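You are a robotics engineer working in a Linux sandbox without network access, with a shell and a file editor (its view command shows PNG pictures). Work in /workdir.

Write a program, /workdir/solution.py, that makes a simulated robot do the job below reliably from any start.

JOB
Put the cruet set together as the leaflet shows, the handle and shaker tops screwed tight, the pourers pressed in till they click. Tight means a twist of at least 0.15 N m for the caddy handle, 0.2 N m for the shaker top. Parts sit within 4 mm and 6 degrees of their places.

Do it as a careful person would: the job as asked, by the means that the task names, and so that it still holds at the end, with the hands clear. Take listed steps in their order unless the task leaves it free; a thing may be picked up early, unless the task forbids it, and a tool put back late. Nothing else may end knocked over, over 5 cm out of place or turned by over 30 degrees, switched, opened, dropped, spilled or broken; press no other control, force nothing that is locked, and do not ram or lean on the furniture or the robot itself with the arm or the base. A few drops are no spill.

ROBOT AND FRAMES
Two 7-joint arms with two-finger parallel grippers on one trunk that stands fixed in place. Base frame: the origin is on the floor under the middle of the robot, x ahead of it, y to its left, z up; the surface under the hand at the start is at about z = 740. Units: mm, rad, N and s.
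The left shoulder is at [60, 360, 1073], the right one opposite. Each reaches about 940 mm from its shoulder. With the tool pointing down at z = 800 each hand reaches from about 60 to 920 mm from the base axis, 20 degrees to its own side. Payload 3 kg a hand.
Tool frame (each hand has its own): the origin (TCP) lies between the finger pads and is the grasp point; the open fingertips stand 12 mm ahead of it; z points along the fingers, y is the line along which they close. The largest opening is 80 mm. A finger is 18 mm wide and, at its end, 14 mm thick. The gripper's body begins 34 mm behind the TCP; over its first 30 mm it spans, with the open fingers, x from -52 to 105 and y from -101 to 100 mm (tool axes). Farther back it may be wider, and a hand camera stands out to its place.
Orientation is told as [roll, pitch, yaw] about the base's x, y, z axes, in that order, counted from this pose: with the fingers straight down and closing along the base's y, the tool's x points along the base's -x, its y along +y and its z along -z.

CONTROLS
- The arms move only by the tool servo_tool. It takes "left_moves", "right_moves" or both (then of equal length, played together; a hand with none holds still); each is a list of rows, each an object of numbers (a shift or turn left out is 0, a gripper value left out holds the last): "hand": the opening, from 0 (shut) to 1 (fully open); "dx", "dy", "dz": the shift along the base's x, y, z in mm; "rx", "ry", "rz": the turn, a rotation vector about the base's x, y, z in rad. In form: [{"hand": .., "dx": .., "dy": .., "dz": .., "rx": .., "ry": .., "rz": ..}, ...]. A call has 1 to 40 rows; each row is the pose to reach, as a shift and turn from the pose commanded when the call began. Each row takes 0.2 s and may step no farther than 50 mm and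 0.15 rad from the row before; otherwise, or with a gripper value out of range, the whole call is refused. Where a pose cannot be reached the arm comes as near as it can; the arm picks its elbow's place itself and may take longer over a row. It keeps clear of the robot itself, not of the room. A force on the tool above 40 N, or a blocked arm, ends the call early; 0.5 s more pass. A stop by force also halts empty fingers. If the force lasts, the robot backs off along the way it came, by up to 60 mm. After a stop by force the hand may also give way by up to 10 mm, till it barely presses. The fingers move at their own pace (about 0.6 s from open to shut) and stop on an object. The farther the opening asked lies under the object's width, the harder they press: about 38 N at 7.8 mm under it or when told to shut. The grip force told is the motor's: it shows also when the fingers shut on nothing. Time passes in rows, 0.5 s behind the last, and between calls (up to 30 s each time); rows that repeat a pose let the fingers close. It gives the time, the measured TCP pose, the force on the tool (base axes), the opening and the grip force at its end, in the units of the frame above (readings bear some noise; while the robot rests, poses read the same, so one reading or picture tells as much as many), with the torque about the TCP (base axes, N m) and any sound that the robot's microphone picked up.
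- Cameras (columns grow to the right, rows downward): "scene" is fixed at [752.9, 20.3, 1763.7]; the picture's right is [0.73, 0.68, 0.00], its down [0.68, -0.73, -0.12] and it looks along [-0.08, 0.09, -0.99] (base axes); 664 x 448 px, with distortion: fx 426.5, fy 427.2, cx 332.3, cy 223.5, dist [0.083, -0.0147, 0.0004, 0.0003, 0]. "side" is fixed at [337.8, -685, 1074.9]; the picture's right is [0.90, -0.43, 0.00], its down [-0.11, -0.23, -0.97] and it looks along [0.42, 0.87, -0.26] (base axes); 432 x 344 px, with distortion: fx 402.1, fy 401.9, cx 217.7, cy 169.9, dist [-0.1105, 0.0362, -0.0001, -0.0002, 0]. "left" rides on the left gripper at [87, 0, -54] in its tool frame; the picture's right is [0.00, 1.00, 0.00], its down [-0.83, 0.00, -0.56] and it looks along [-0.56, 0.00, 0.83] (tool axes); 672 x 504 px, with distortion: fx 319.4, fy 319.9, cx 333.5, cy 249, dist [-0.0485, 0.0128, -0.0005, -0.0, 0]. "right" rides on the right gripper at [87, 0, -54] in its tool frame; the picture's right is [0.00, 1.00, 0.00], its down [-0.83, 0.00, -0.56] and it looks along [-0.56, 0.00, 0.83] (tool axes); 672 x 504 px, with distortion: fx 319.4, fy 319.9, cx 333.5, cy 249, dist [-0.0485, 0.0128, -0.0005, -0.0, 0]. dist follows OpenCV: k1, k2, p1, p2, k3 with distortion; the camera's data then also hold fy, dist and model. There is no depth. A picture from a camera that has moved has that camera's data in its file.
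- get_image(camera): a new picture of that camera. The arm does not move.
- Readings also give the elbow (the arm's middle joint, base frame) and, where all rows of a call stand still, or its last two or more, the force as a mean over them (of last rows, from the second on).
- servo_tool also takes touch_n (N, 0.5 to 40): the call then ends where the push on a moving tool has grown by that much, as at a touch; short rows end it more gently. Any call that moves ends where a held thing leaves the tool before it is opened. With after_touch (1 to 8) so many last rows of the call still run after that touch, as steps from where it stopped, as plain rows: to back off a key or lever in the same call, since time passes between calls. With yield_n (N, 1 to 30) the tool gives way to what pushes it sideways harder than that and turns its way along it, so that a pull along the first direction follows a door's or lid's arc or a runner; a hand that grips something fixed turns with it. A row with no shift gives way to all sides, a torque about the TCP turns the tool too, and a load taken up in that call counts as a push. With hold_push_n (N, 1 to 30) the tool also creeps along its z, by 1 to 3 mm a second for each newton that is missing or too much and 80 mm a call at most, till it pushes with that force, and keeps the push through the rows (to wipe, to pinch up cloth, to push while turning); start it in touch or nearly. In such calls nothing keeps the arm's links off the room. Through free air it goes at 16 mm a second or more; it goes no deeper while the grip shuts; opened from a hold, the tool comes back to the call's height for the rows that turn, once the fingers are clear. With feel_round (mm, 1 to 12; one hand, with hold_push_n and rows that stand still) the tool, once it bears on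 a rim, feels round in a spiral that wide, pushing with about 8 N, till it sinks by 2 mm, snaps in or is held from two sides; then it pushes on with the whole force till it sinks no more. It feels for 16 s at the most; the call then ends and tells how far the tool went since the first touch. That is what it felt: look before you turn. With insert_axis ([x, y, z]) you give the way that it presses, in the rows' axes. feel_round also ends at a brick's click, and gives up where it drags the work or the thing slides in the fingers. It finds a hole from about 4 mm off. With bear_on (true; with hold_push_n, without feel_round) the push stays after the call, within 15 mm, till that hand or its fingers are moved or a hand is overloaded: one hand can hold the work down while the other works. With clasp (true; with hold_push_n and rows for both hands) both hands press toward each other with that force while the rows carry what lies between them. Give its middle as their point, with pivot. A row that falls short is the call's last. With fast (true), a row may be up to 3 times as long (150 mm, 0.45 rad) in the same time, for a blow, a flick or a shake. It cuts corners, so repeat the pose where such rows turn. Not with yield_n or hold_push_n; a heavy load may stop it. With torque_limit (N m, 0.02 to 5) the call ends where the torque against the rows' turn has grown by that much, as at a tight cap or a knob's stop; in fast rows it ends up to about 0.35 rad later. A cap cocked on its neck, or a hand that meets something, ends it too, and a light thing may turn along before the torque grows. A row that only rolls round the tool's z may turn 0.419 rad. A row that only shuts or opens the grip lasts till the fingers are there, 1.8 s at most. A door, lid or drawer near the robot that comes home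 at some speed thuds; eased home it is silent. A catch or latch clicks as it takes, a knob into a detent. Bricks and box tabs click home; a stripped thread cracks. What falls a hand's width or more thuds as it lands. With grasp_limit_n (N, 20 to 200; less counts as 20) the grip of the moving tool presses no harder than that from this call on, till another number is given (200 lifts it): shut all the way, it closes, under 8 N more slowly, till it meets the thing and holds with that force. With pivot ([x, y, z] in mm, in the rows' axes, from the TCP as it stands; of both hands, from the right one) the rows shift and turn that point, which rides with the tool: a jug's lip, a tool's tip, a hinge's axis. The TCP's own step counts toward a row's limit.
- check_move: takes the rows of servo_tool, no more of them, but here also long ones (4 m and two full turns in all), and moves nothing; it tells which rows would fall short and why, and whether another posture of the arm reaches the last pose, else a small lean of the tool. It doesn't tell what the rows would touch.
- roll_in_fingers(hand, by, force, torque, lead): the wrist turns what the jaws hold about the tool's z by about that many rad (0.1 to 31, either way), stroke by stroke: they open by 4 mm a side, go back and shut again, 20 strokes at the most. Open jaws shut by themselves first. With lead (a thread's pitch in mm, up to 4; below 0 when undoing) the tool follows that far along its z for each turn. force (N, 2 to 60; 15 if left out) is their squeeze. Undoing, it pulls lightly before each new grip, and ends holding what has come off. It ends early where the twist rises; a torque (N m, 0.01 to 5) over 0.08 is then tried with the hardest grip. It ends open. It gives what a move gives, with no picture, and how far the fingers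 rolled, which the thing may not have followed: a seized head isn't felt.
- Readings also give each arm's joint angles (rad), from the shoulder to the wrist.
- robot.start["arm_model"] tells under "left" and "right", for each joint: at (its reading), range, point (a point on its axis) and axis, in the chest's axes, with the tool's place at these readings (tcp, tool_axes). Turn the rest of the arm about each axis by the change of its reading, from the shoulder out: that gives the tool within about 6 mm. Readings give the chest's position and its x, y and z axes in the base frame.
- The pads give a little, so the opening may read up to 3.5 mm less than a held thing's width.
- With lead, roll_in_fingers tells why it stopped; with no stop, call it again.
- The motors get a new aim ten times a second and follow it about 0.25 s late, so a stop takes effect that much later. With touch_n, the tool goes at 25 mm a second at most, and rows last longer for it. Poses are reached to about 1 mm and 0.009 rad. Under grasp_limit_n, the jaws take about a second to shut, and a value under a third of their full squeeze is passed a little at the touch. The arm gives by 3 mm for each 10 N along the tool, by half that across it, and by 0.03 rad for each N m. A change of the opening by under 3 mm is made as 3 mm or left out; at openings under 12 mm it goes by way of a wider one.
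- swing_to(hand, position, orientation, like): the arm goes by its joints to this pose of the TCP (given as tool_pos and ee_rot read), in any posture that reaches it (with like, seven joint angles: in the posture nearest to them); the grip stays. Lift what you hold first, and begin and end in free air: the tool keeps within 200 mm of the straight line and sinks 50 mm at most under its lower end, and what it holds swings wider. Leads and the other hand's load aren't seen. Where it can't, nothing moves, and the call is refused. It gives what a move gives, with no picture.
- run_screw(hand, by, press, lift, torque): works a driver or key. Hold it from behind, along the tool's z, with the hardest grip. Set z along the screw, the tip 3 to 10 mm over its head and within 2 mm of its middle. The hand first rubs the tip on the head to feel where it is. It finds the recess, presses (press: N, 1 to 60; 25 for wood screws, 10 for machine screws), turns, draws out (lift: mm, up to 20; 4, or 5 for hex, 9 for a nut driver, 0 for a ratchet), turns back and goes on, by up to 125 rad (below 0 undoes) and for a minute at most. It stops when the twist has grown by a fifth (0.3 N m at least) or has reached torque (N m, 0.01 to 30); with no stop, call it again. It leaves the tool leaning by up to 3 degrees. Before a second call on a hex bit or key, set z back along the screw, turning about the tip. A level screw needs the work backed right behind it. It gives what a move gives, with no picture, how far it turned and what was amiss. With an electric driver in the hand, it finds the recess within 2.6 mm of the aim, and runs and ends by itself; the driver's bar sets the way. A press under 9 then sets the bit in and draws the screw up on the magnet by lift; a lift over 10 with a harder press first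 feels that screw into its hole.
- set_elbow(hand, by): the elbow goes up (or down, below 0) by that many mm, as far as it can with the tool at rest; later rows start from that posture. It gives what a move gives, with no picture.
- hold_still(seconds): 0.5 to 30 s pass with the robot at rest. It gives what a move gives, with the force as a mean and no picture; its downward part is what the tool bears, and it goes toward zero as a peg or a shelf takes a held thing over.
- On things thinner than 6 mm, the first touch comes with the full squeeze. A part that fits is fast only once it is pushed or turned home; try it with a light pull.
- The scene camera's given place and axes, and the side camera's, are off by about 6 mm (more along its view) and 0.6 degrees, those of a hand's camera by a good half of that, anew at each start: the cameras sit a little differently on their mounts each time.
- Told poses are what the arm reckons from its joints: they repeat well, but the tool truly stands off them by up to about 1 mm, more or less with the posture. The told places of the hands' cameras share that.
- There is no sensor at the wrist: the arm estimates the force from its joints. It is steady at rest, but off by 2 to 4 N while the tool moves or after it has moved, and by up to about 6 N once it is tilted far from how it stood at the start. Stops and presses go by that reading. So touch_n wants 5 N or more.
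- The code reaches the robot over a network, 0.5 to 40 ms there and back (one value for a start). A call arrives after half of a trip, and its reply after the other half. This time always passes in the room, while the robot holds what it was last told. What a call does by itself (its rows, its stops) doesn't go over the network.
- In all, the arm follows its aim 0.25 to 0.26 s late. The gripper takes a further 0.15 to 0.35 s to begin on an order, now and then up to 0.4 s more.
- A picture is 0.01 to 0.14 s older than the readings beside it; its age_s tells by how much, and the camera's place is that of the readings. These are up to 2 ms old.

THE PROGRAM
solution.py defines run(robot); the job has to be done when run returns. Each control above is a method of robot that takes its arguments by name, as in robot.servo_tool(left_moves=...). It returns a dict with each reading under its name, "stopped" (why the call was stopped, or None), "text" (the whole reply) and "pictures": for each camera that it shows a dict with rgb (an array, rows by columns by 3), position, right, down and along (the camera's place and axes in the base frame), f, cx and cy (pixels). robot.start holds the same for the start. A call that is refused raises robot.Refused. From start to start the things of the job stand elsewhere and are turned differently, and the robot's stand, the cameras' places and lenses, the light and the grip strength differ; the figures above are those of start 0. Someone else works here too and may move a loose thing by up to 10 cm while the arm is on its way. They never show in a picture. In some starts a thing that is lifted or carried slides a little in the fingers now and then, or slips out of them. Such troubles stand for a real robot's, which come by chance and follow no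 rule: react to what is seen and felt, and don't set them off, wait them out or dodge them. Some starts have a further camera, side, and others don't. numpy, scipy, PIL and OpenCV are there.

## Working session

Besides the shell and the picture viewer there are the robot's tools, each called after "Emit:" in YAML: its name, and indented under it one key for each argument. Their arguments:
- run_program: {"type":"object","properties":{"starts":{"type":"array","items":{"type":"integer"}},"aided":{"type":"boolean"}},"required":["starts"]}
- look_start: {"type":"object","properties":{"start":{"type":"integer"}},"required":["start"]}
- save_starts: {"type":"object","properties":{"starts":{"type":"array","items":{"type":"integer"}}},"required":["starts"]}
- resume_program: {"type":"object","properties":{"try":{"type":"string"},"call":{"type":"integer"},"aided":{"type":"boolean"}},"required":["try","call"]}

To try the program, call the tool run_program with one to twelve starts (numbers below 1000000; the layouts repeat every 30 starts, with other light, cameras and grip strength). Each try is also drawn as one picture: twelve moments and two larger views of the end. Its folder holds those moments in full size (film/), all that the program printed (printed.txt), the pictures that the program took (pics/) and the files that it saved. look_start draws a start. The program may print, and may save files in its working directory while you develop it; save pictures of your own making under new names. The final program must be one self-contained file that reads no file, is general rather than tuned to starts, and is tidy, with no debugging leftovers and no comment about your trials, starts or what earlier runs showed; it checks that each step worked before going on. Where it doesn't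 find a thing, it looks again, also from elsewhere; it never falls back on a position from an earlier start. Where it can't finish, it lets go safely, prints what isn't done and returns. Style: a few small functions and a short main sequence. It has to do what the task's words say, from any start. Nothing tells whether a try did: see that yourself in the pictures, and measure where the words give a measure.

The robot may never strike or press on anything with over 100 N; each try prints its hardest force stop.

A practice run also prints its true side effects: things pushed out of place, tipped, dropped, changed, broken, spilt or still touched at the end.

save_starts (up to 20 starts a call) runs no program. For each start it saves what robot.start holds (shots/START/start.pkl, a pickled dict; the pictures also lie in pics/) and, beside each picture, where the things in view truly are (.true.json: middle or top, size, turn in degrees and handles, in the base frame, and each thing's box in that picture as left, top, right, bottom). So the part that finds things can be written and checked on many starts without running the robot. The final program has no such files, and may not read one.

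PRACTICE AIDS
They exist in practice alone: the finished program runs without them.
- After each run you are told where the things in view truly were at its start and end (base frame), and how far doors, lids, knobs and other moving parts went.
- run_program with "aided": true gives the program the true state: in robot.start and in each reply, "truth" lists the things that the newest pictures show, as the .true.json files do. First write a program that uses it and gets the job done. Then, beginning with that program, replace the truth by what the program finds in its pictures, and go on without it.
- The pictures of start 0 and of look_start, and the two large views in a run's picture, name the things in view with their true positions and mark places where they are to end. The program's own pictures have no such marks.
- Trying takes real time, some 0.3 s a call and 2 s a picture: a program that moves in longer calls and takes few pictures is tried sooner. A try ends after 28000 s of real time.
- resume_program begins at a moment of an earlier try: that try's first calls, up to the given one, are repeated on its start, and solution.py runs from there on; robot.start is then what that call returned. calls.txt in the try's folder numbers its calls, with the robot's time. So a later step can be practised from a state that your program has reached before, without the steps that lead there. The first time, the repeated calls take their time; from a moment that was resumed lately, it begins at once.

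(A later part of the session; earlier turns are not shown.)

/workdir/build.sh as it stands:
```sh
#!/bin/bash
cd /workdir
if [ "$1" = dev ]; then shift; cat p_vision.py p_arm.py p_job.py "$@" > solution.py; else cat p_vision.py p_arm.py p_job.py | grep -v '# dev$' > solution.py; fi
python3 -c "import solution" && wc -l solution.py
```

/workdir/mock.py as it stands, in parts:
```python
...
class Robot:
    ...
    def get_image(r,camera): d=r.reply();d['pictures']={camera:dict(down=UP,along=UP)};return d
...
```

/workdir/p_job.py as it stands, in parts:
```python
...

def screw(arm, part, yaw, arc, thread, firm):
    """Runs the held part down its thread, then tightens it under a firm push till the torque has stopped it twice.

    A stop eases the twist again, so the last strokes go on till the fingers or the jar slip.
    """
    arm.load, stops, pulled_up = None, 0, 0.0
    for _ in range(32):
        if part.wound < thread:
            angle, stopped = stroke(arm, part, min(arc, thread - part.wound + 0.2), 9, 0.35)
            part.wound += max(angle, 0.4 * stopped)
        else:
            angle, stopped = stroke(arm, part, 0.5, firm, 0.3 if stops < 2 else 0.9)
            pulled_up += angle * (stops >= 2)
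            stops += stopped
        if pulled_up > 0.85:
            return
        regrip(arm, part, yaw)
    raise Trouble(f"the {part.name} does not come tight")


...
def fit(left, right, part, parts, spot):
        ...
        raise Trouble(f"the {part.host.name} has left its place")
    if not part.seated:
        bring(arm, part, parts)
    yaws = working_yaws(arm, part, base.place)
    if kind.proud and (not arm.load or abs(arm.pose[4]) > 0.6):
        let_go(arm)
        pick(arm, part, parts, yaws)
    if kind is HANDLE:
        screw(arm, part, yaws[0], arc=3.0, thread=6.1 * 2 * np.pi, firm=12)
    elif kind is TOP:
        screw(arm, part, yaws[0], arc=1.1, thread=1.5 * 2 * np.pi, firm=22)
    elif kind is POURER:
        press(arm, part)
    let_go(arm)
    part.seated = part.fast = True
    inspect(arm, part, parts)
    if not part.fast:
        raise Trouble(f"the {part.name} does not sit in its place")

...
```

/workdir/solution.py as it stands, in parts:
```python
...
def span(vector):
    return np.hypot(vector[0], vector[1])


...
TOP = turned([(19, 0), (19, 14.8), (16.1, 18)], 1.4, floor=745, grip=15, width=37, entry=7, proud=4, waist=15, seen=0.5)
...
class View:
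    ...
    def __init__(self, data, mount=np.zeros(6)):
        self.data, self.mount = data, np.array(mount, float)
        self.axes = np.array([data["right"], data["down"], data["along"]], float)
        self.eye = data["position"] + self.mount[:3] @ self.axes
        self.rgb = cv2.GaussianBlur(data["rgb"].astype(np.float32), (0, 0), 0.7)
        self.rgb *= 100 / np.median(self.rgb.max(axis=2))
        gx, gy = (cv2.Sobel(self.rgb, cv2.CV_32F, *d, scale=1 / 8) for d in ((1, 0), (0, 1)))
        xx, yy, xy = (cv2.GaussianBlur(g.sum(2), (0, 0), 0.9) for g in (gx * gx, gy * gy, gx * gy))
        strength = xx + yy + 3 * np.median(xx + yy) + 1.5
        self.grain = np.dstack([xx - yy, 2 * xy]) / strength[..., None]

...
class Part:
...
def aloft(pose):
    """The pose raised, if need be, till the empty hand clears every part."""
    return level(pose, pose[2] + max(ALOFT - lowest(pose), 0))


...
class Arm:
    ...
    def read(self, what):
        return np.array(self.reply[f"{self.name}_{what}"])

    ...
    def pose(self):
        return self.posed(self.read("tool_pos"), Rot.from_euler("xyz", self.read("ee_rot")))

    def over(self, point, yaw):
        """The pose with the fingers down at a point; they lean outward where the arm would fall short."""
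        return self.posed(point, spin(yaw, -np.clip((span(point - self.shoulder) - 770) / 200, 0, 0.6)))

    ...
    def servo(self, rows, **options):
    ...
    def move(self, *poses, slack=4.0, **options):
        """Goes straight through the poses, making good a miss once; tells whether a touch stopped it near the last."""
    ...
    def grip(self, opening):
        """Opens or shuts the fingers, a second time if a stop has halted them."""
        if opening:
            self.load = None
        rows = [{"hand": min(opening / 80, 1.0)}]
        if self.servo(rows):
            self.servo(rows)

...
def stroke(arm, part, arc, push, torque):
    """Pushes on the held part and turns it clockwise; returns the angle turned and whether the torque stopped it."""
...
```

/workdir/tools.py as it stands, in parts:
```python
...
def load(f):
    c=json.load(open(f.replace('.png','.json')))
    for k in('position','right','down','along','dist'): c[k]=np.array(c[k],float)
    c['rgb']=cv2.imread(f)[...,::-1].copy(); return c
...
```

Emit:
resume_program:
  try: "033_start444"
  call: 675
  aided: true

```text
start 444: the program ran to its end; ended at 1564 s after 338 calls; force stops 0; side effects: none; picture: runs/035_start444/film.png
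truly, at the start (base frame, mm): caddy base middle [673.0, -59.0, 774.0], turned 103.0 degrees; gallery plate middle [710.0, 190.0, 759.0], turned -90.0 degrees; oil bottle middle [821.0, -279.0, 806.0], turned 82.0 degrees; vinegar bottle middle [808.0, -378.0, 806.0], turned 82.0 degrees; shaker jar middle [747.0, -269.0, 790.0], turned 82.0 degrees; shaker jar middle [733.0, -368.0, 790.0], turned 82.0 degrees; caddy handle middle [817.0, 83.0, 804.0], turned 90.0 degrees; pourer middle [818.0, 235.0, 775.0], turned 90.0 degrees; pourer middle [818.0, 160.0, 775.0], turned 90.0 degrees; shaker top middle [677.0, -259.0, 754.0], turned 82.0 degrees; shaker top middle [663.0, -358.0, 754.0], turned 82.0 degrees; grey caddy tray middle [735.0, 165.0, 750.0], turned -90.0 degrees; grey bottle tray middle [742.0, -319.0, 747.0], turned -98.0 degrees; cruet leaflet middle [1004.0, -132.0, 873.0], turned -93.0 degrees
truly, at the end (base frame, mm): caddy base middle [485.0, 2.0, 774.0], turned 128.0 degrees; gallery plate middle [485.0, 1.0, 794.0], turned -53.0 degrees; oil bottle middle [821.0, -279.0, 806.0], turned 82.0 degrees; vinegar bottle middle [808.0, -378.0, 806.0], turned 82.0 degrees; shaker jar middle [540.0, -5.0, 801.0], turned 33.0 degrees; shaker jar middle [430.0, 8.0, 801.0], turned -151.0 degrees; caddy handle middle [485.0, 2.0, 857.0], turned 88.0 degrees; pourer middle [818.0, 235.0, 775.0], turned 90.0 degrees; pourer middle [818.0, 160.0, 775.0], turned 90.0 degrees; shaker top middle [540.0, -5.0, 844.0], turned -147.0 degrees; shaker top middle [430.0, 8.0, 844.0], turned 33.0 degrees; grey caddy tray middle [735.0, 165.0, 750.0], turned -90.0 degrees
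start [4.287e+02 6.900e+00 8.497e+02 0.000e+00 1.000e-02 3.090e+00] [430.0, 7.0, 844.0] rel 11.0
free air limit 0.1 stops of 8: 4
free air limit 0.15 stops of 8: 3
free air limit 0.2 stops of 8: 0
free air limit 0.25 stops of 8: 0
free air limit 0.3 stops of 8: 0
push 22 limit 0.3 angle 12 stopped True
push 22 limit 0.35 angle 28 stopped False
push 22 limit 0.4 angle 6 stopped True jar 176.0 rel 9.0 [430.0, 7.0, 844.0]
push 22 limit 0.45 angle 28 stopped False
push 22 limit 0.5 angle 29 stopped False
push 22 limit 0.6 angle 28 stopped False jar 97.0 rel 8.0 [430.0, 6.0, 844.0]
push 22 limit 0.3 angle 5 stopped True
push 22 limit 0.35 angle 12 stopped True
push 22 limit 0.4 angle 14 stopped True jar 72.0 rel 7.0 [430.0, 8.0, 844.0]
push 22 limit 0.45 angle 8 stopped True
push 22 limit 0.5 angle 28 stopped False
push 22 limit 0.6 angle 15 stopped True jar 25.0 rel 3.0 [430.0, 8.0, 844.0]
push 22 limit 0.3 angle 28 stopped False
push 22 limit 0.35 angle 17 stopped True
push 22 limit 0.4 angle 23 stopped True jar -29.0 rel 3.0 [430.0, 8.0, 844.0]
push 22 limit 0.45 angle 28 stopped False
push 22 limit 0.5 angle 21 stopped True
push 22 limit 0.6 angle 28 stopped False jar -102.0 rel 4.0 [431.0, 8.0, 844.0]
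push 22 limit 0.3 angle 4 stopped True
push 22 limit 0.35 angle 3 stopped True
push 22 limit 0.4 angle 7 stopped True jar -115.0 rel 3.0 [431.0, 8.0, 844.0]
push 22 limit 0.45 angle 28 stopped False
push 22 limit 0.5 angle 28 stopped False
push 22 limit 0.6 angle 28 stopped False jar 161.0 rel 4.0 [430.0, 9.0, 844.0]
push 22 limit 0.3 angle 6 stopped True
push 22 limit 0.35 angle 5 stopped True
push 22 limit 0.4 angle 9 stopped True jar 148.0 rel 3.0 [430.0, 9.0, 844.0]
push 22 limit 0.45 angle 24 stopped True
push 22 limit 0.5 angle 28 stopped False
push 22 limit 0.6 angle 28 stopped False jar 71.0 rel 4.0 [431.0, 8.0, 844.0]
push 22 limit 0.3 angle 21 stopped True
push 22 limit 0.35 angle 11 stopped True
push 22 limit 0.4 angle 16 stopped True jar 31.0 rel 3.0 [431.0, 9.0, 844.0]
push 22 limit 0.45 angle 28 stopped False
push 22 limit 0.5 angle 29 stopped False
push 22 limit 0.6 angle 28 stopped False jar -48.0 rel 4.0 [430.0, 9.0, 844.0]
push 26 limit 0.9 angle 28 stopped False jar -76.0 rel 3.0 [430.0, 8.0, 844.0]
push 26 limit 0.9 angle 28 stopped False jar -105.0 rel 3.0 [430.0, 8.0, 844.0]
push 28 limit 0.9 angle 28 stopped False jar -130.0 rel 3.0 [430.0, 8.0, 844.0]
push 28 limit 0.9 angle 28 stopped False jar -151.0 rel 4.0 [430.0, 8.0, 844.0]
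```

```bash
cd /workdir && cp old/final_v7.py solution.py && md5sum solution.py && ls -d runs/035* && cat runs/035*/printed.txt
```

```text
e98ca82846c76f219b40e5a291725716  solution.py
runs/035_start444
start [4.287e+02 6.900e+00 8.497e+02 0.000e+00 1.000e-02 3.090e+00] [430.0, 7.0, 844.0] rel 11.0
free air limit 0.1 stops of 8: 4
free air limit 0.15 stops of 8: 3
free air limit 0.2 stops of 8: 0
free air limit 0.25 stops of 8: 0
free air limit 0.3 stops of 8: 0
push 22 limit 0.3 angle 12 stopped True
push 22 limit 0.35 angle 28 stopped False
push 22 limit 0.4 angle 6 stopped True jar 176.0 rel 9.0 [430.0, 7.0, 844.0]
push 22 limit 0.45 angle 28 stopped False
push 22 limit 0.5 angle 29 stopped False
push 22 limit 0.6 angle 28 stopped False jar 97.0 rel 8.0 [430.0, 6.0, 844.0]
push 22 limit 0.3 angle 5 stopped True
push 22 limit 0.35 angle 12 stopped True
push 22 limit 0.4 angle 14 stopped True jar 72.0 rel 7.0 [430.0, 8.0, 844.0]
push 22 limit 0.45 angle 8 stopped True
push 22 limit 0.5 angle 28 stopped False
push 22 limit 0.6 angle 15 stopped True jar 25.0 rel 3.0 [430.0, 8.0, 844.0]
push 22 limit 0.3 angle 28 stopped False
push 22 limit 0.35 angle 17 stopped True
push 22 limit 0.4 angle 23 stopped True jar -29.0 rel 3.0 [430.0, 8.0, 844.0]
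push 22 limit 0.45 angle 28 stopped False
push 22 limit 0.5 angle 21 stopped True
push 22 limit 0.6 angle 28 stopped False jar -102.0 rel 4.0 [431.0, 8.0, 844.0]
push 22 limit 0.3 angle 4 stopped True
push 22 limit 0.35 angle 3 stopped True
push 22 limit 0.4 angle 7 stopped True jar -115.0 rel 3.0 [431.0, 8.0, 844.0]
push 22 limit 0.45 angle 28 stopped False
push 22 limit 0.5 angle 28 stopped False
push 22 limit 0.6 angle 28 stopped False jar 161.0 rel 4.0 [430.0, 9.0, 844.0]
push 22 limit 0.3 angle 6 stopped True
push 22 limit 0.35 angle 5 stopped True
push 22 limit 0.4 angle 9 stopped True jar 148.0 rel 3.0 [430.0, 9.0, 844.0]
push 22 limit 0.45 angle 24 stopped True
push 22 limit 0.5 angle 28 stopped False
push 22 limit 0.6 angle 28 stopped False jar 71.0 rel 4.0 [431.0, 8.0, 844.0]
push 22 limit 0.3 angle 21 stopped True
push 22 limit 0.35 angle 11 stopped True
push 22 limit 0.4 angle 16 stopped True jar 31.0 rel 3.0 [431.0, 9.0, 844.0]
push 22 limit 0.45 angle 28 stopped False
push 22 limit 0.5 angle 29 stopped False
push 22 limit 0.6 angle 28 stopped False jar -48.0 rel 4.0 [430.0, 9.0, 844.0]
push 26 limit 0.9 angle 28 stopped False jar -76.0 rel 3.0 [430.0, 8.0, 844.0]
push 26 limit 0.9 angle 28 stopped False jar -105.0 rel 3.0 [430.0, 8.0, 844.0]
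push 28 limit 0.9 angle 28 stopped False jar -130.0 rel 3.0 [430.0, 8.0, 844.0]
push 28 limit 0.9 angle 28 stopped False jar -151.0 rel 4.0 [430.0, 8.0, 844.0]
```

```bash
cd /workdir && cat > x2.py <<'E'


def run(robot):
    arm = Arm(robot, "right")
    def state():
        t = robot.get_image(camera="right")["truth"]
        near = lambda n: min((x for x in t if x["name"] == n), key=lambda x: span(np.array(x["centre"]) - arm.pose[:3]))
        top, jar = near("shaker top"), near("shaker jar")
        return top, jar, (top["yaw"] - jar["yaw"]) % 360 - 180
    home = arm.over(np.array([429.7, 6.3, 851.5]), np.radians(-154))
    if span(arm.pose - home) > 5:
        return print("not over the top")
    arm.grip(52)
    def cycle(push, limit, arc=0.5, look=True, undo=False):
        arm.grip(50); arm.move(home - (0, 0, 0, 0, 0, arc * undo)); arm.grip(0)
        angle, stopped = stroke(arm, Part("t", TOP, place=np.zeros(3)), -arc if False else arc, push, limit) if not undo else back(push, arc)
        out = f"push {push} limit {limit} undo {undo} angle {np.degrees(angle):.0f} stopped {stopped} z {arm.pose[2]:.1f}"
        if look:
            arm.grip(50); top, jar, rel = state()
            home[:2] += 0.5 * (np.array(top["centre"][:2]) + (-0.3, -0.7) - home[:2])
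            print(out + f" jar {jar['yaw']} rel {rel}")
        return stopped
    def back(push, arc):
        before = arm.pose[5]
        arm.servo([{"dz": -0.08 * push * k} for k in (1, 2, 3)])
        arm.servo([{"rz": float(a)} for a in [0] * 4 + list(np.linspace(0, arc, int(arc / 0.14) + 2)[1:])], hold_push_n=push)
        angle = before - arm.pose[5]
        arm.servo([{"dz": 0.35 * max(float(arm.read("ft_force")[2]), 0)}])
        return angle, False
    for _ in range(4):
        cycle(27, 0.9)
    cycle(27, 0.9, 1.1, undo=True)
    cycle(22, 0.9, 1.1, undo=True)
    for limit in (0.15, 0.2, 0.25, 0.3):
        hits = 0
        for k in range(6):
            hits += cycle(22, limit, look=k == 5)
            top, jar, rel = state()
            if rel % 360 < 95:
                cycle(16, 0.9, 1.1, look=False, undo=True)
        print("loose thread, push 22, limit", limit, "stops of 6:", hits)
    arm.grip(55); arm.move(aloft(arm.pose))
E
cat old/final_v7.py x2.py > solution.py && python3 -c "import solution"
```

```text
(no output)
```

Emit:
resume_program:
  try: "033_start444"
  call: 675
  aided: true

```text
start 444: the program ran to its end; ended at 1548 s after 349 calls; force stops 0; side effects: none; picture: runs/036_start444/film.png
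truly, at the start (base frame, mm): caddy base middle [673.0, -59.0, 774.0], turned 103.0 degrees; gallery plate middle [710.0, 190.0, 759.0], turned -90.0 degrees; oil bottle middle [821.0, -279.0, 806.0], turned 82.0 degrees; vinegar bottle middle [808.0, -378.0, 806.0], turned 82.0 degrees; shaker jar middle [747.0, -269.0, 790.0], turned 82.0 degrees; shaker jar middle [733.0, -368.0, 790.0], turned 82.0 degrees; caddy handle middle [817.0, 83.0, 804.0], turned 90.0 degrees; pourer middle [818.0, 235.0, 775.0], turned 90.0 degrees; pourer middle [818.0, 160.0, 775.0], turned 90.0 degrees; shaker top middle [677.0, -259.0, 754.0], turned 82.0 degrees; shaker top middle [663.0, -358.0, 754.0], turned 82.0 degrees; grey caddy tray middle [735.0, 165.0, 750.0], turned -90.0 degrees; grey bottle tray middle [742.0, -319.0, 747.0], turned -98.0 degrees; cruet leaflet middle [1004.0, -132.0, 873.0], turned -93.0 degrees
truly, at the end (base frame, mm): caddy base middle [484.0, 2.0, 774.0], turned 128.0 degrees; gallery plate middle [485.0, 2.0, 794.0], turned -53.0 degrees; oil bottle middle [821.0, -279.0, 806.0], turned 82.0 degrees; vinegar bottle middle [808.0, -378.0, 806.0], turned 82.0 degrees; shaker jar middle [540.0, -5.0, 801.0], turned 33.0 degrees; shaker jar middle [430.0, 9.0, 801.0], turned 122.0 degrees; caddy handle middle [484.0, 2.0, 857.0], turned 88.0 degrees; pourer middle [818.0, 235.0, 775.0], turned 90.0 degrees; pourer middle [818.0, 160.0, 775.0], turned 90.0 degrees; shaker top middle [540.0, -5.0, 844.0], turned -147.0 degrees; shaker top middle [430.0, 9.0, 844.0], turned -55.0 degrees; grey caddy tray middle [735.0, 165.0, 750.0], turned -90.0 degrees
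push 27 limit 0.9 undo False angle 28 stopped False z 849.1 jar -179.0 rel 10.0
push 27 limit 0.9 undo False angle 28 stopped False z 850.6 jar 158.0 rel 6.0
push 27 limit 0.9 undo False angle 28 stopped False z 850.3 jar 132.0 rel 4.0
push 27 limit 0.9 undo False angle 28 stopped False z 850.0 jar 103.0 rel 3.0
push 27 limit 0.9 undo True angle -62 stopped False z 846.9 jar 157.0 rel 4.0
push 22 limit 0.9 undo True angle -63 stopped False z 850.5 jar -143.0 rel 4.0
push 22 limit 0.15 undo False angle 9 stopped True z 850.4 jar 134.0 rel 4.0
loose thread, push 22, limit 0.15 stops of 6: 6
push 22 limit 0.2 undo False angle 2 stopped True z 851.3 jar 124.0 rel 3.0
loose thread, push 22, limit 0.2 stops of 6: 6
push 22 limit 0.25 undo False angle 14 stopped True z 850.2 jar 79.0 rel 4.0
loose thread, push 22, limit 0.25 stops of 6: 6
push 22 limit 0.3 undo False angle 5 stopped True z 850.5 jar 58.0 rel 4.0
loose thread, push 22, limit 0.3 stops of 6: 6
```

```bash
cd /workdir && cp old/final_v7.py solution.py && md5sum solution.py
```

```text
e98ca82846c76f219b40e5a291725716  solution.py
```

```bash
cd /workdir && python3 - <<'E'
import json,glob,numpy as np
calls=[l.split() for l in open('runs/033_start444/calls.txt')]
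G=[int(c[0]) for c in calls if c[-1]=='get_image']
P=[f for f in sorted(glob.glob('runs/033_start444/pics/*.json')) if not f.split('/')[-1].startswith('000')]
for c,f in zip(G,P):
    n=int(f.split('/')[-1][:3])
    if 640<n<700:
        d=json.load(open(f));p=np.array(d['position'])+42*np.array(d['down'])+93.5*np.array(d['along'])
        print('call',c,f.split('/')[-1],p.round(0))
s=open('x2.py').read()
s=s[:s.index("    for _ in range(4):\n")]+'''    home[:2] = np.array(state()[0]["centre"][:2]) + (-0.3, -0.7)
    print("begin", state())
    for limit in (0.1, 0.15, 0.2, 0.25, 0.3):
        hits, moved = 0, []
        for k in range(8):
            before = state()[2]
            hits += cycle(22, limit, look=False)
            arm.grip(50)
            moved.append(round((before - state()[2] + 90) % 360 - 90))
            if sum(moved) > 55 * (1 + getattr(run, "n", 0)):
                cycle(9, 0.9, 1.0, look=False, undo=True); arm.grip(50); run.n = getattr(run, "n", 0) + 1
        run.n = 0
        print("push 22, limit", limit, "stops of 8:", hits, "thread turned", moved, "z", state()[0]["centre"][2])
    for k in range(12):
        before = state()[2]
        cycle(9, 0.9, 1.0)
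        if abs((before - state()[2] + 90) % 360 - 90) < 8:
            break
    for push in (9, 13, 13, 17, 17, 22, 22, 22):
        cycle(push, 0.9)
    cycle(22, 0.9, undo=True)
    cycle(27, 0.9, undo=True)
    arm.grip(55); arm.move(aloft(arm.pose))
'''
open('x3.py','w').write(s)
E
cat old/final_v7.py x3.py > solution.py && python3 -c "import solution"
```

```text
call 589 644_right.json [428.   4. 875.]
call 598 653_right.json [428.   5. 851.]
call 605 660_right.json [430.   5. 851.]
call 612 667_right.json [428.   6. 851.]
call 618 674_right.json [429.   6. 851.]
call 624 680_right.json [429.   6. 851.]
call 630 686_right.json [428.   6. 851.]
call 636 692_right.json [428.   6. 852.]
call 643 699_right.json [429.   6. 851.]
```

Emit:
resume_program:
  try: "033_start444"
  call: 612
  aided: true

```text
start 444: the program ran to its end; ended at 1613 s after 571 calls; force stops 0; side effects: none; picture: runs/037_start444/film.png
truly, at the start (base frame, mm): caddy base middle [673.0, -59.0, 774.0], turned 103.0 degrees; gallery plate middle [710.0, 190.0, 759.0], turned -90.0 degrees; oil bottle middle [821.0, -279.0, 806.0], turned 82.0 degrees; vinegar bottle middle [808.0, -378.0, 806.0], turned 82.0 degrees; shaker jar middle [747.0, -269.0, 790.0], turned 82.0 degrees; shaker jar middle [733.0, -368.0, 790.0], turned 82.0 degrees; caddy handle middle [817.0, 83.0, 804.0], turned 90.0 degrees; pourer middle [818.0, 235.0, 775.0], turned 90.0 degrees; pourer middle [818.0, 160.0, 775.0], turned 90.0 degrees; shaker top middle [677.0, -259.0, 754.0], turned 82.0 degrees; shaker top middle [663.0, -358.0, 754.0], turned 82.0 degrees; grey caddy tray middle [735.0, 165.0, 750.0], turned -90.0 degrees; grey bottle tray middle [742.0, -319.0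, 747.0], turned -98.0 degrees; cruet leaflet middle [1004.0, -132.0, 873.0], turned -93.0 degrees
truly, at the end (base frame, mm): caddy base middle [484.0, 1.0, 774.0], turned 128.0 degrees; gallery plate middle [485.0, 1.0, 794.0], turned -52.0 degrees; oil bottle middle [821.0, -279.0, 806.0], turned 82.0 degrees; vinegar bottle middle [808.0, -378.0, 806.0], turned 82.0 degrees; shaker jar middle [540.0, -5.0, 801.0], turned 34.0 degrees; shaker jar middle [430.0, 6.0, 801.0], turned 35.0 degrees; caddy handle middle [484.0, 1.0, 857.0], turned 89.0 degrees; pourer middle [818.0, 235.0, 775.0], turned 90.0 degrees; pourer middle [818.0, 160.0, 775.0], turned 90.0 degrees; shaker top middle [540.0, -5.0, 844.0], turned -147.0 degrees; shaker top middle [430.0, 6.0, 844.0], turned -140.0 degrees; grey caddy tray middle [735.0, 165.0, 750.0], turned -90.0 degrees
begin ({'name': 'shaker top', 'centre': [429.0, 7.0, 847.0], 'size': [38.0, 38.0, 18.0], 'yaw': 98.0, 'tilt': 0, 'foot_top_z': [837.0, 856.0]}, {'name': 'shaker jar', 'centre': [429.0, 7.0, 801.0], 'size': [38.0, 38.0, 90.0], 'yaw': -89.0, 'tilt': 0, 'foot_top_z': [756.0, 846.0]}, 7.0)
push 22, limit 0.1 stops of 8: 5 thread turned [8, 26, 29, 25, 9, 17, 28, 23] z 846.0
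push 22, limit 0.15 stops of 8: 4 thread turned [27, 7, 28, 28, 28, 22, 9, 27] z 846.0
push 22, limit 0.2 stops of 8: 1 thread turned [15, 28, 27, 28, 26, 26, 29, 28] z 846.0
push 22, limit 0.25 stops of 8: 1 thread turned [27, 27, 27, 27, 28, 27, 28, 27] z 845.0
push 22, limit 0.3 stops of 8: 2 thread turned [27, 27, 28, 28, 27, 28, 27, 24] z 845.0
push 9 limit 0.9 undo False angle 57 stopped False z 851.3 jar -79.0 rel 108.0
push 9 limit 0.9 undo False angle 57 stopped False z 851.5 jar -81.0 rel 53.0
push 9 limit 0.9 undo False angle 57 stopped False z 851.2 jar -108.0 rel 23.0
push 9 limit 0.9 undo False angle 57 stopped False z 851.9 jar -163.0 rel 20.0
push 9 limit 0.9 undo False angle 28 stopped False z 851.8 jar 169.0 rel 20.0
push 13 limit 0.9 undo False angle 28 stopped False z 851.4 jar 144.0 rel 18.0
push 13 limit 0.9 undo False angle 28 stopped False z 851.3 jar 116.0 rel 18.0
push 17 limit 0.9 undo False angle 28 stopped False z 851.0 jar 89.0 rel 16.0
push 17 limit 0.9 undo False angle 28 stopped False z 852.1 jar 64.0 rel 12.0
push 22 limit 0.9 undo False angle 28 stopped False z 850.7 jar 43.0 rel 5.0
push 22 limit 0.9 undo False angle 28 stopped False z 850.5 jar 15.0 rel 6.0
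push 22 limit 0.9 undo False angle 28 stopped False z 851.2 jar -13.0 rel 5.0
push 22 limit 0.9 undo True angle -28 stopped False z 849.4 jar 8.0 rel 5.0
push 27 limit 0.9 undo True angle -28 stopped False z 850.6 jar 35.0 rel 5.0
```

```bash
cd /workdir && cp old/final_v7.py solution.py && md5sum solution.py
```

```text
e98ca82846c76f219b40e5a291725716  solution.py
```

```bash
cd /workdir && for f in vision arm job; do cp p_$f.py old/p_${f}_v7.py; done
python3 - <<'E'
def sub(f,old,new):
    s=open(f).read(); assert s.count(old)==1,(f,old,s.count(old)); open(f,'w').write(s.replace(old,new))
sub('p_job.py',"def screw(arm, part, yaw, arc, thread, firm):","def screw(arm, part, yaw, arc, thread, firm, finish):")
sub('p_job.py',"    A stop eases the twist again, so the last strokes go on till the fingers or the jar slip.\n",
    "    A stop eases the twist again, so the last strokes go on by the finishing angle, while the fingers or the jar slip.\n")
sub('p_job.py',"        if pulled_up > 0.85:","        if pulled_up > finish:")
sub('p_job.py',"thread=6.1 * 2 * np.pi, firm=12)","thread=6.1 * 2 * np.pi, firm=12, finish=0.85)")
sub('p_job.py',"thread=1.5 * 2 * np.pi, firm=22)","thread=1.5 * 2 * np.pi, firm=26, finish=1.8)")
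E
./build.sh dev hooks.py && awk 'length>120 && !/# dev$/' p_job.py; python3 mock.py 3 2>&1 | tail -3 | cut -c1-120; diff old/p_job_v7.py p_job.py
```

```text
1076 solution.py
The cruet set is assembled.
time 1272.9237244081896 calls 612 hits []
[('caddy ', 0, 0, 0), ('galler', 0, 0, 50), ('oil bo', -7, 55, 16), ('vinega', 7, -55, 16), ('shaker', 55, 7, 16), ('sha
330c330
< def screw(arm, part, yaw, arc, thread, firm):
---
> def screw(arm, part, yaw, arc, thread, firm, finish):
333c333
<     A stop eases the twist again, so the last strokes go on till the fingers or the jar slip.
---
>     A stop eases the twist again, so the last strokes go on by the finishing angle, while the fingers or the jar slip.
344c344
<         if pulled_up > 0.85:
---
>         if pulled_up > finish:
493c493
<         screw(arm, part, yaws[0], arc=3.0, thread=6.1 * 2 * np.pi, firm=12)
---
>         screw(arm, part, yaws[0], arc=3.0, thread=6.1 * 2 * np.pi, firm=12, finish=0.85)
495c495
<         screw(arm, part, yaws[0], arc=1.1, thread=1.5 * 2 * np.pi, firm=22)
---
>         screw(arm, part, yaws[0], arc=1.1, thread=1.5 * 2 * np.pi, firm=26, finish=1.8)
```

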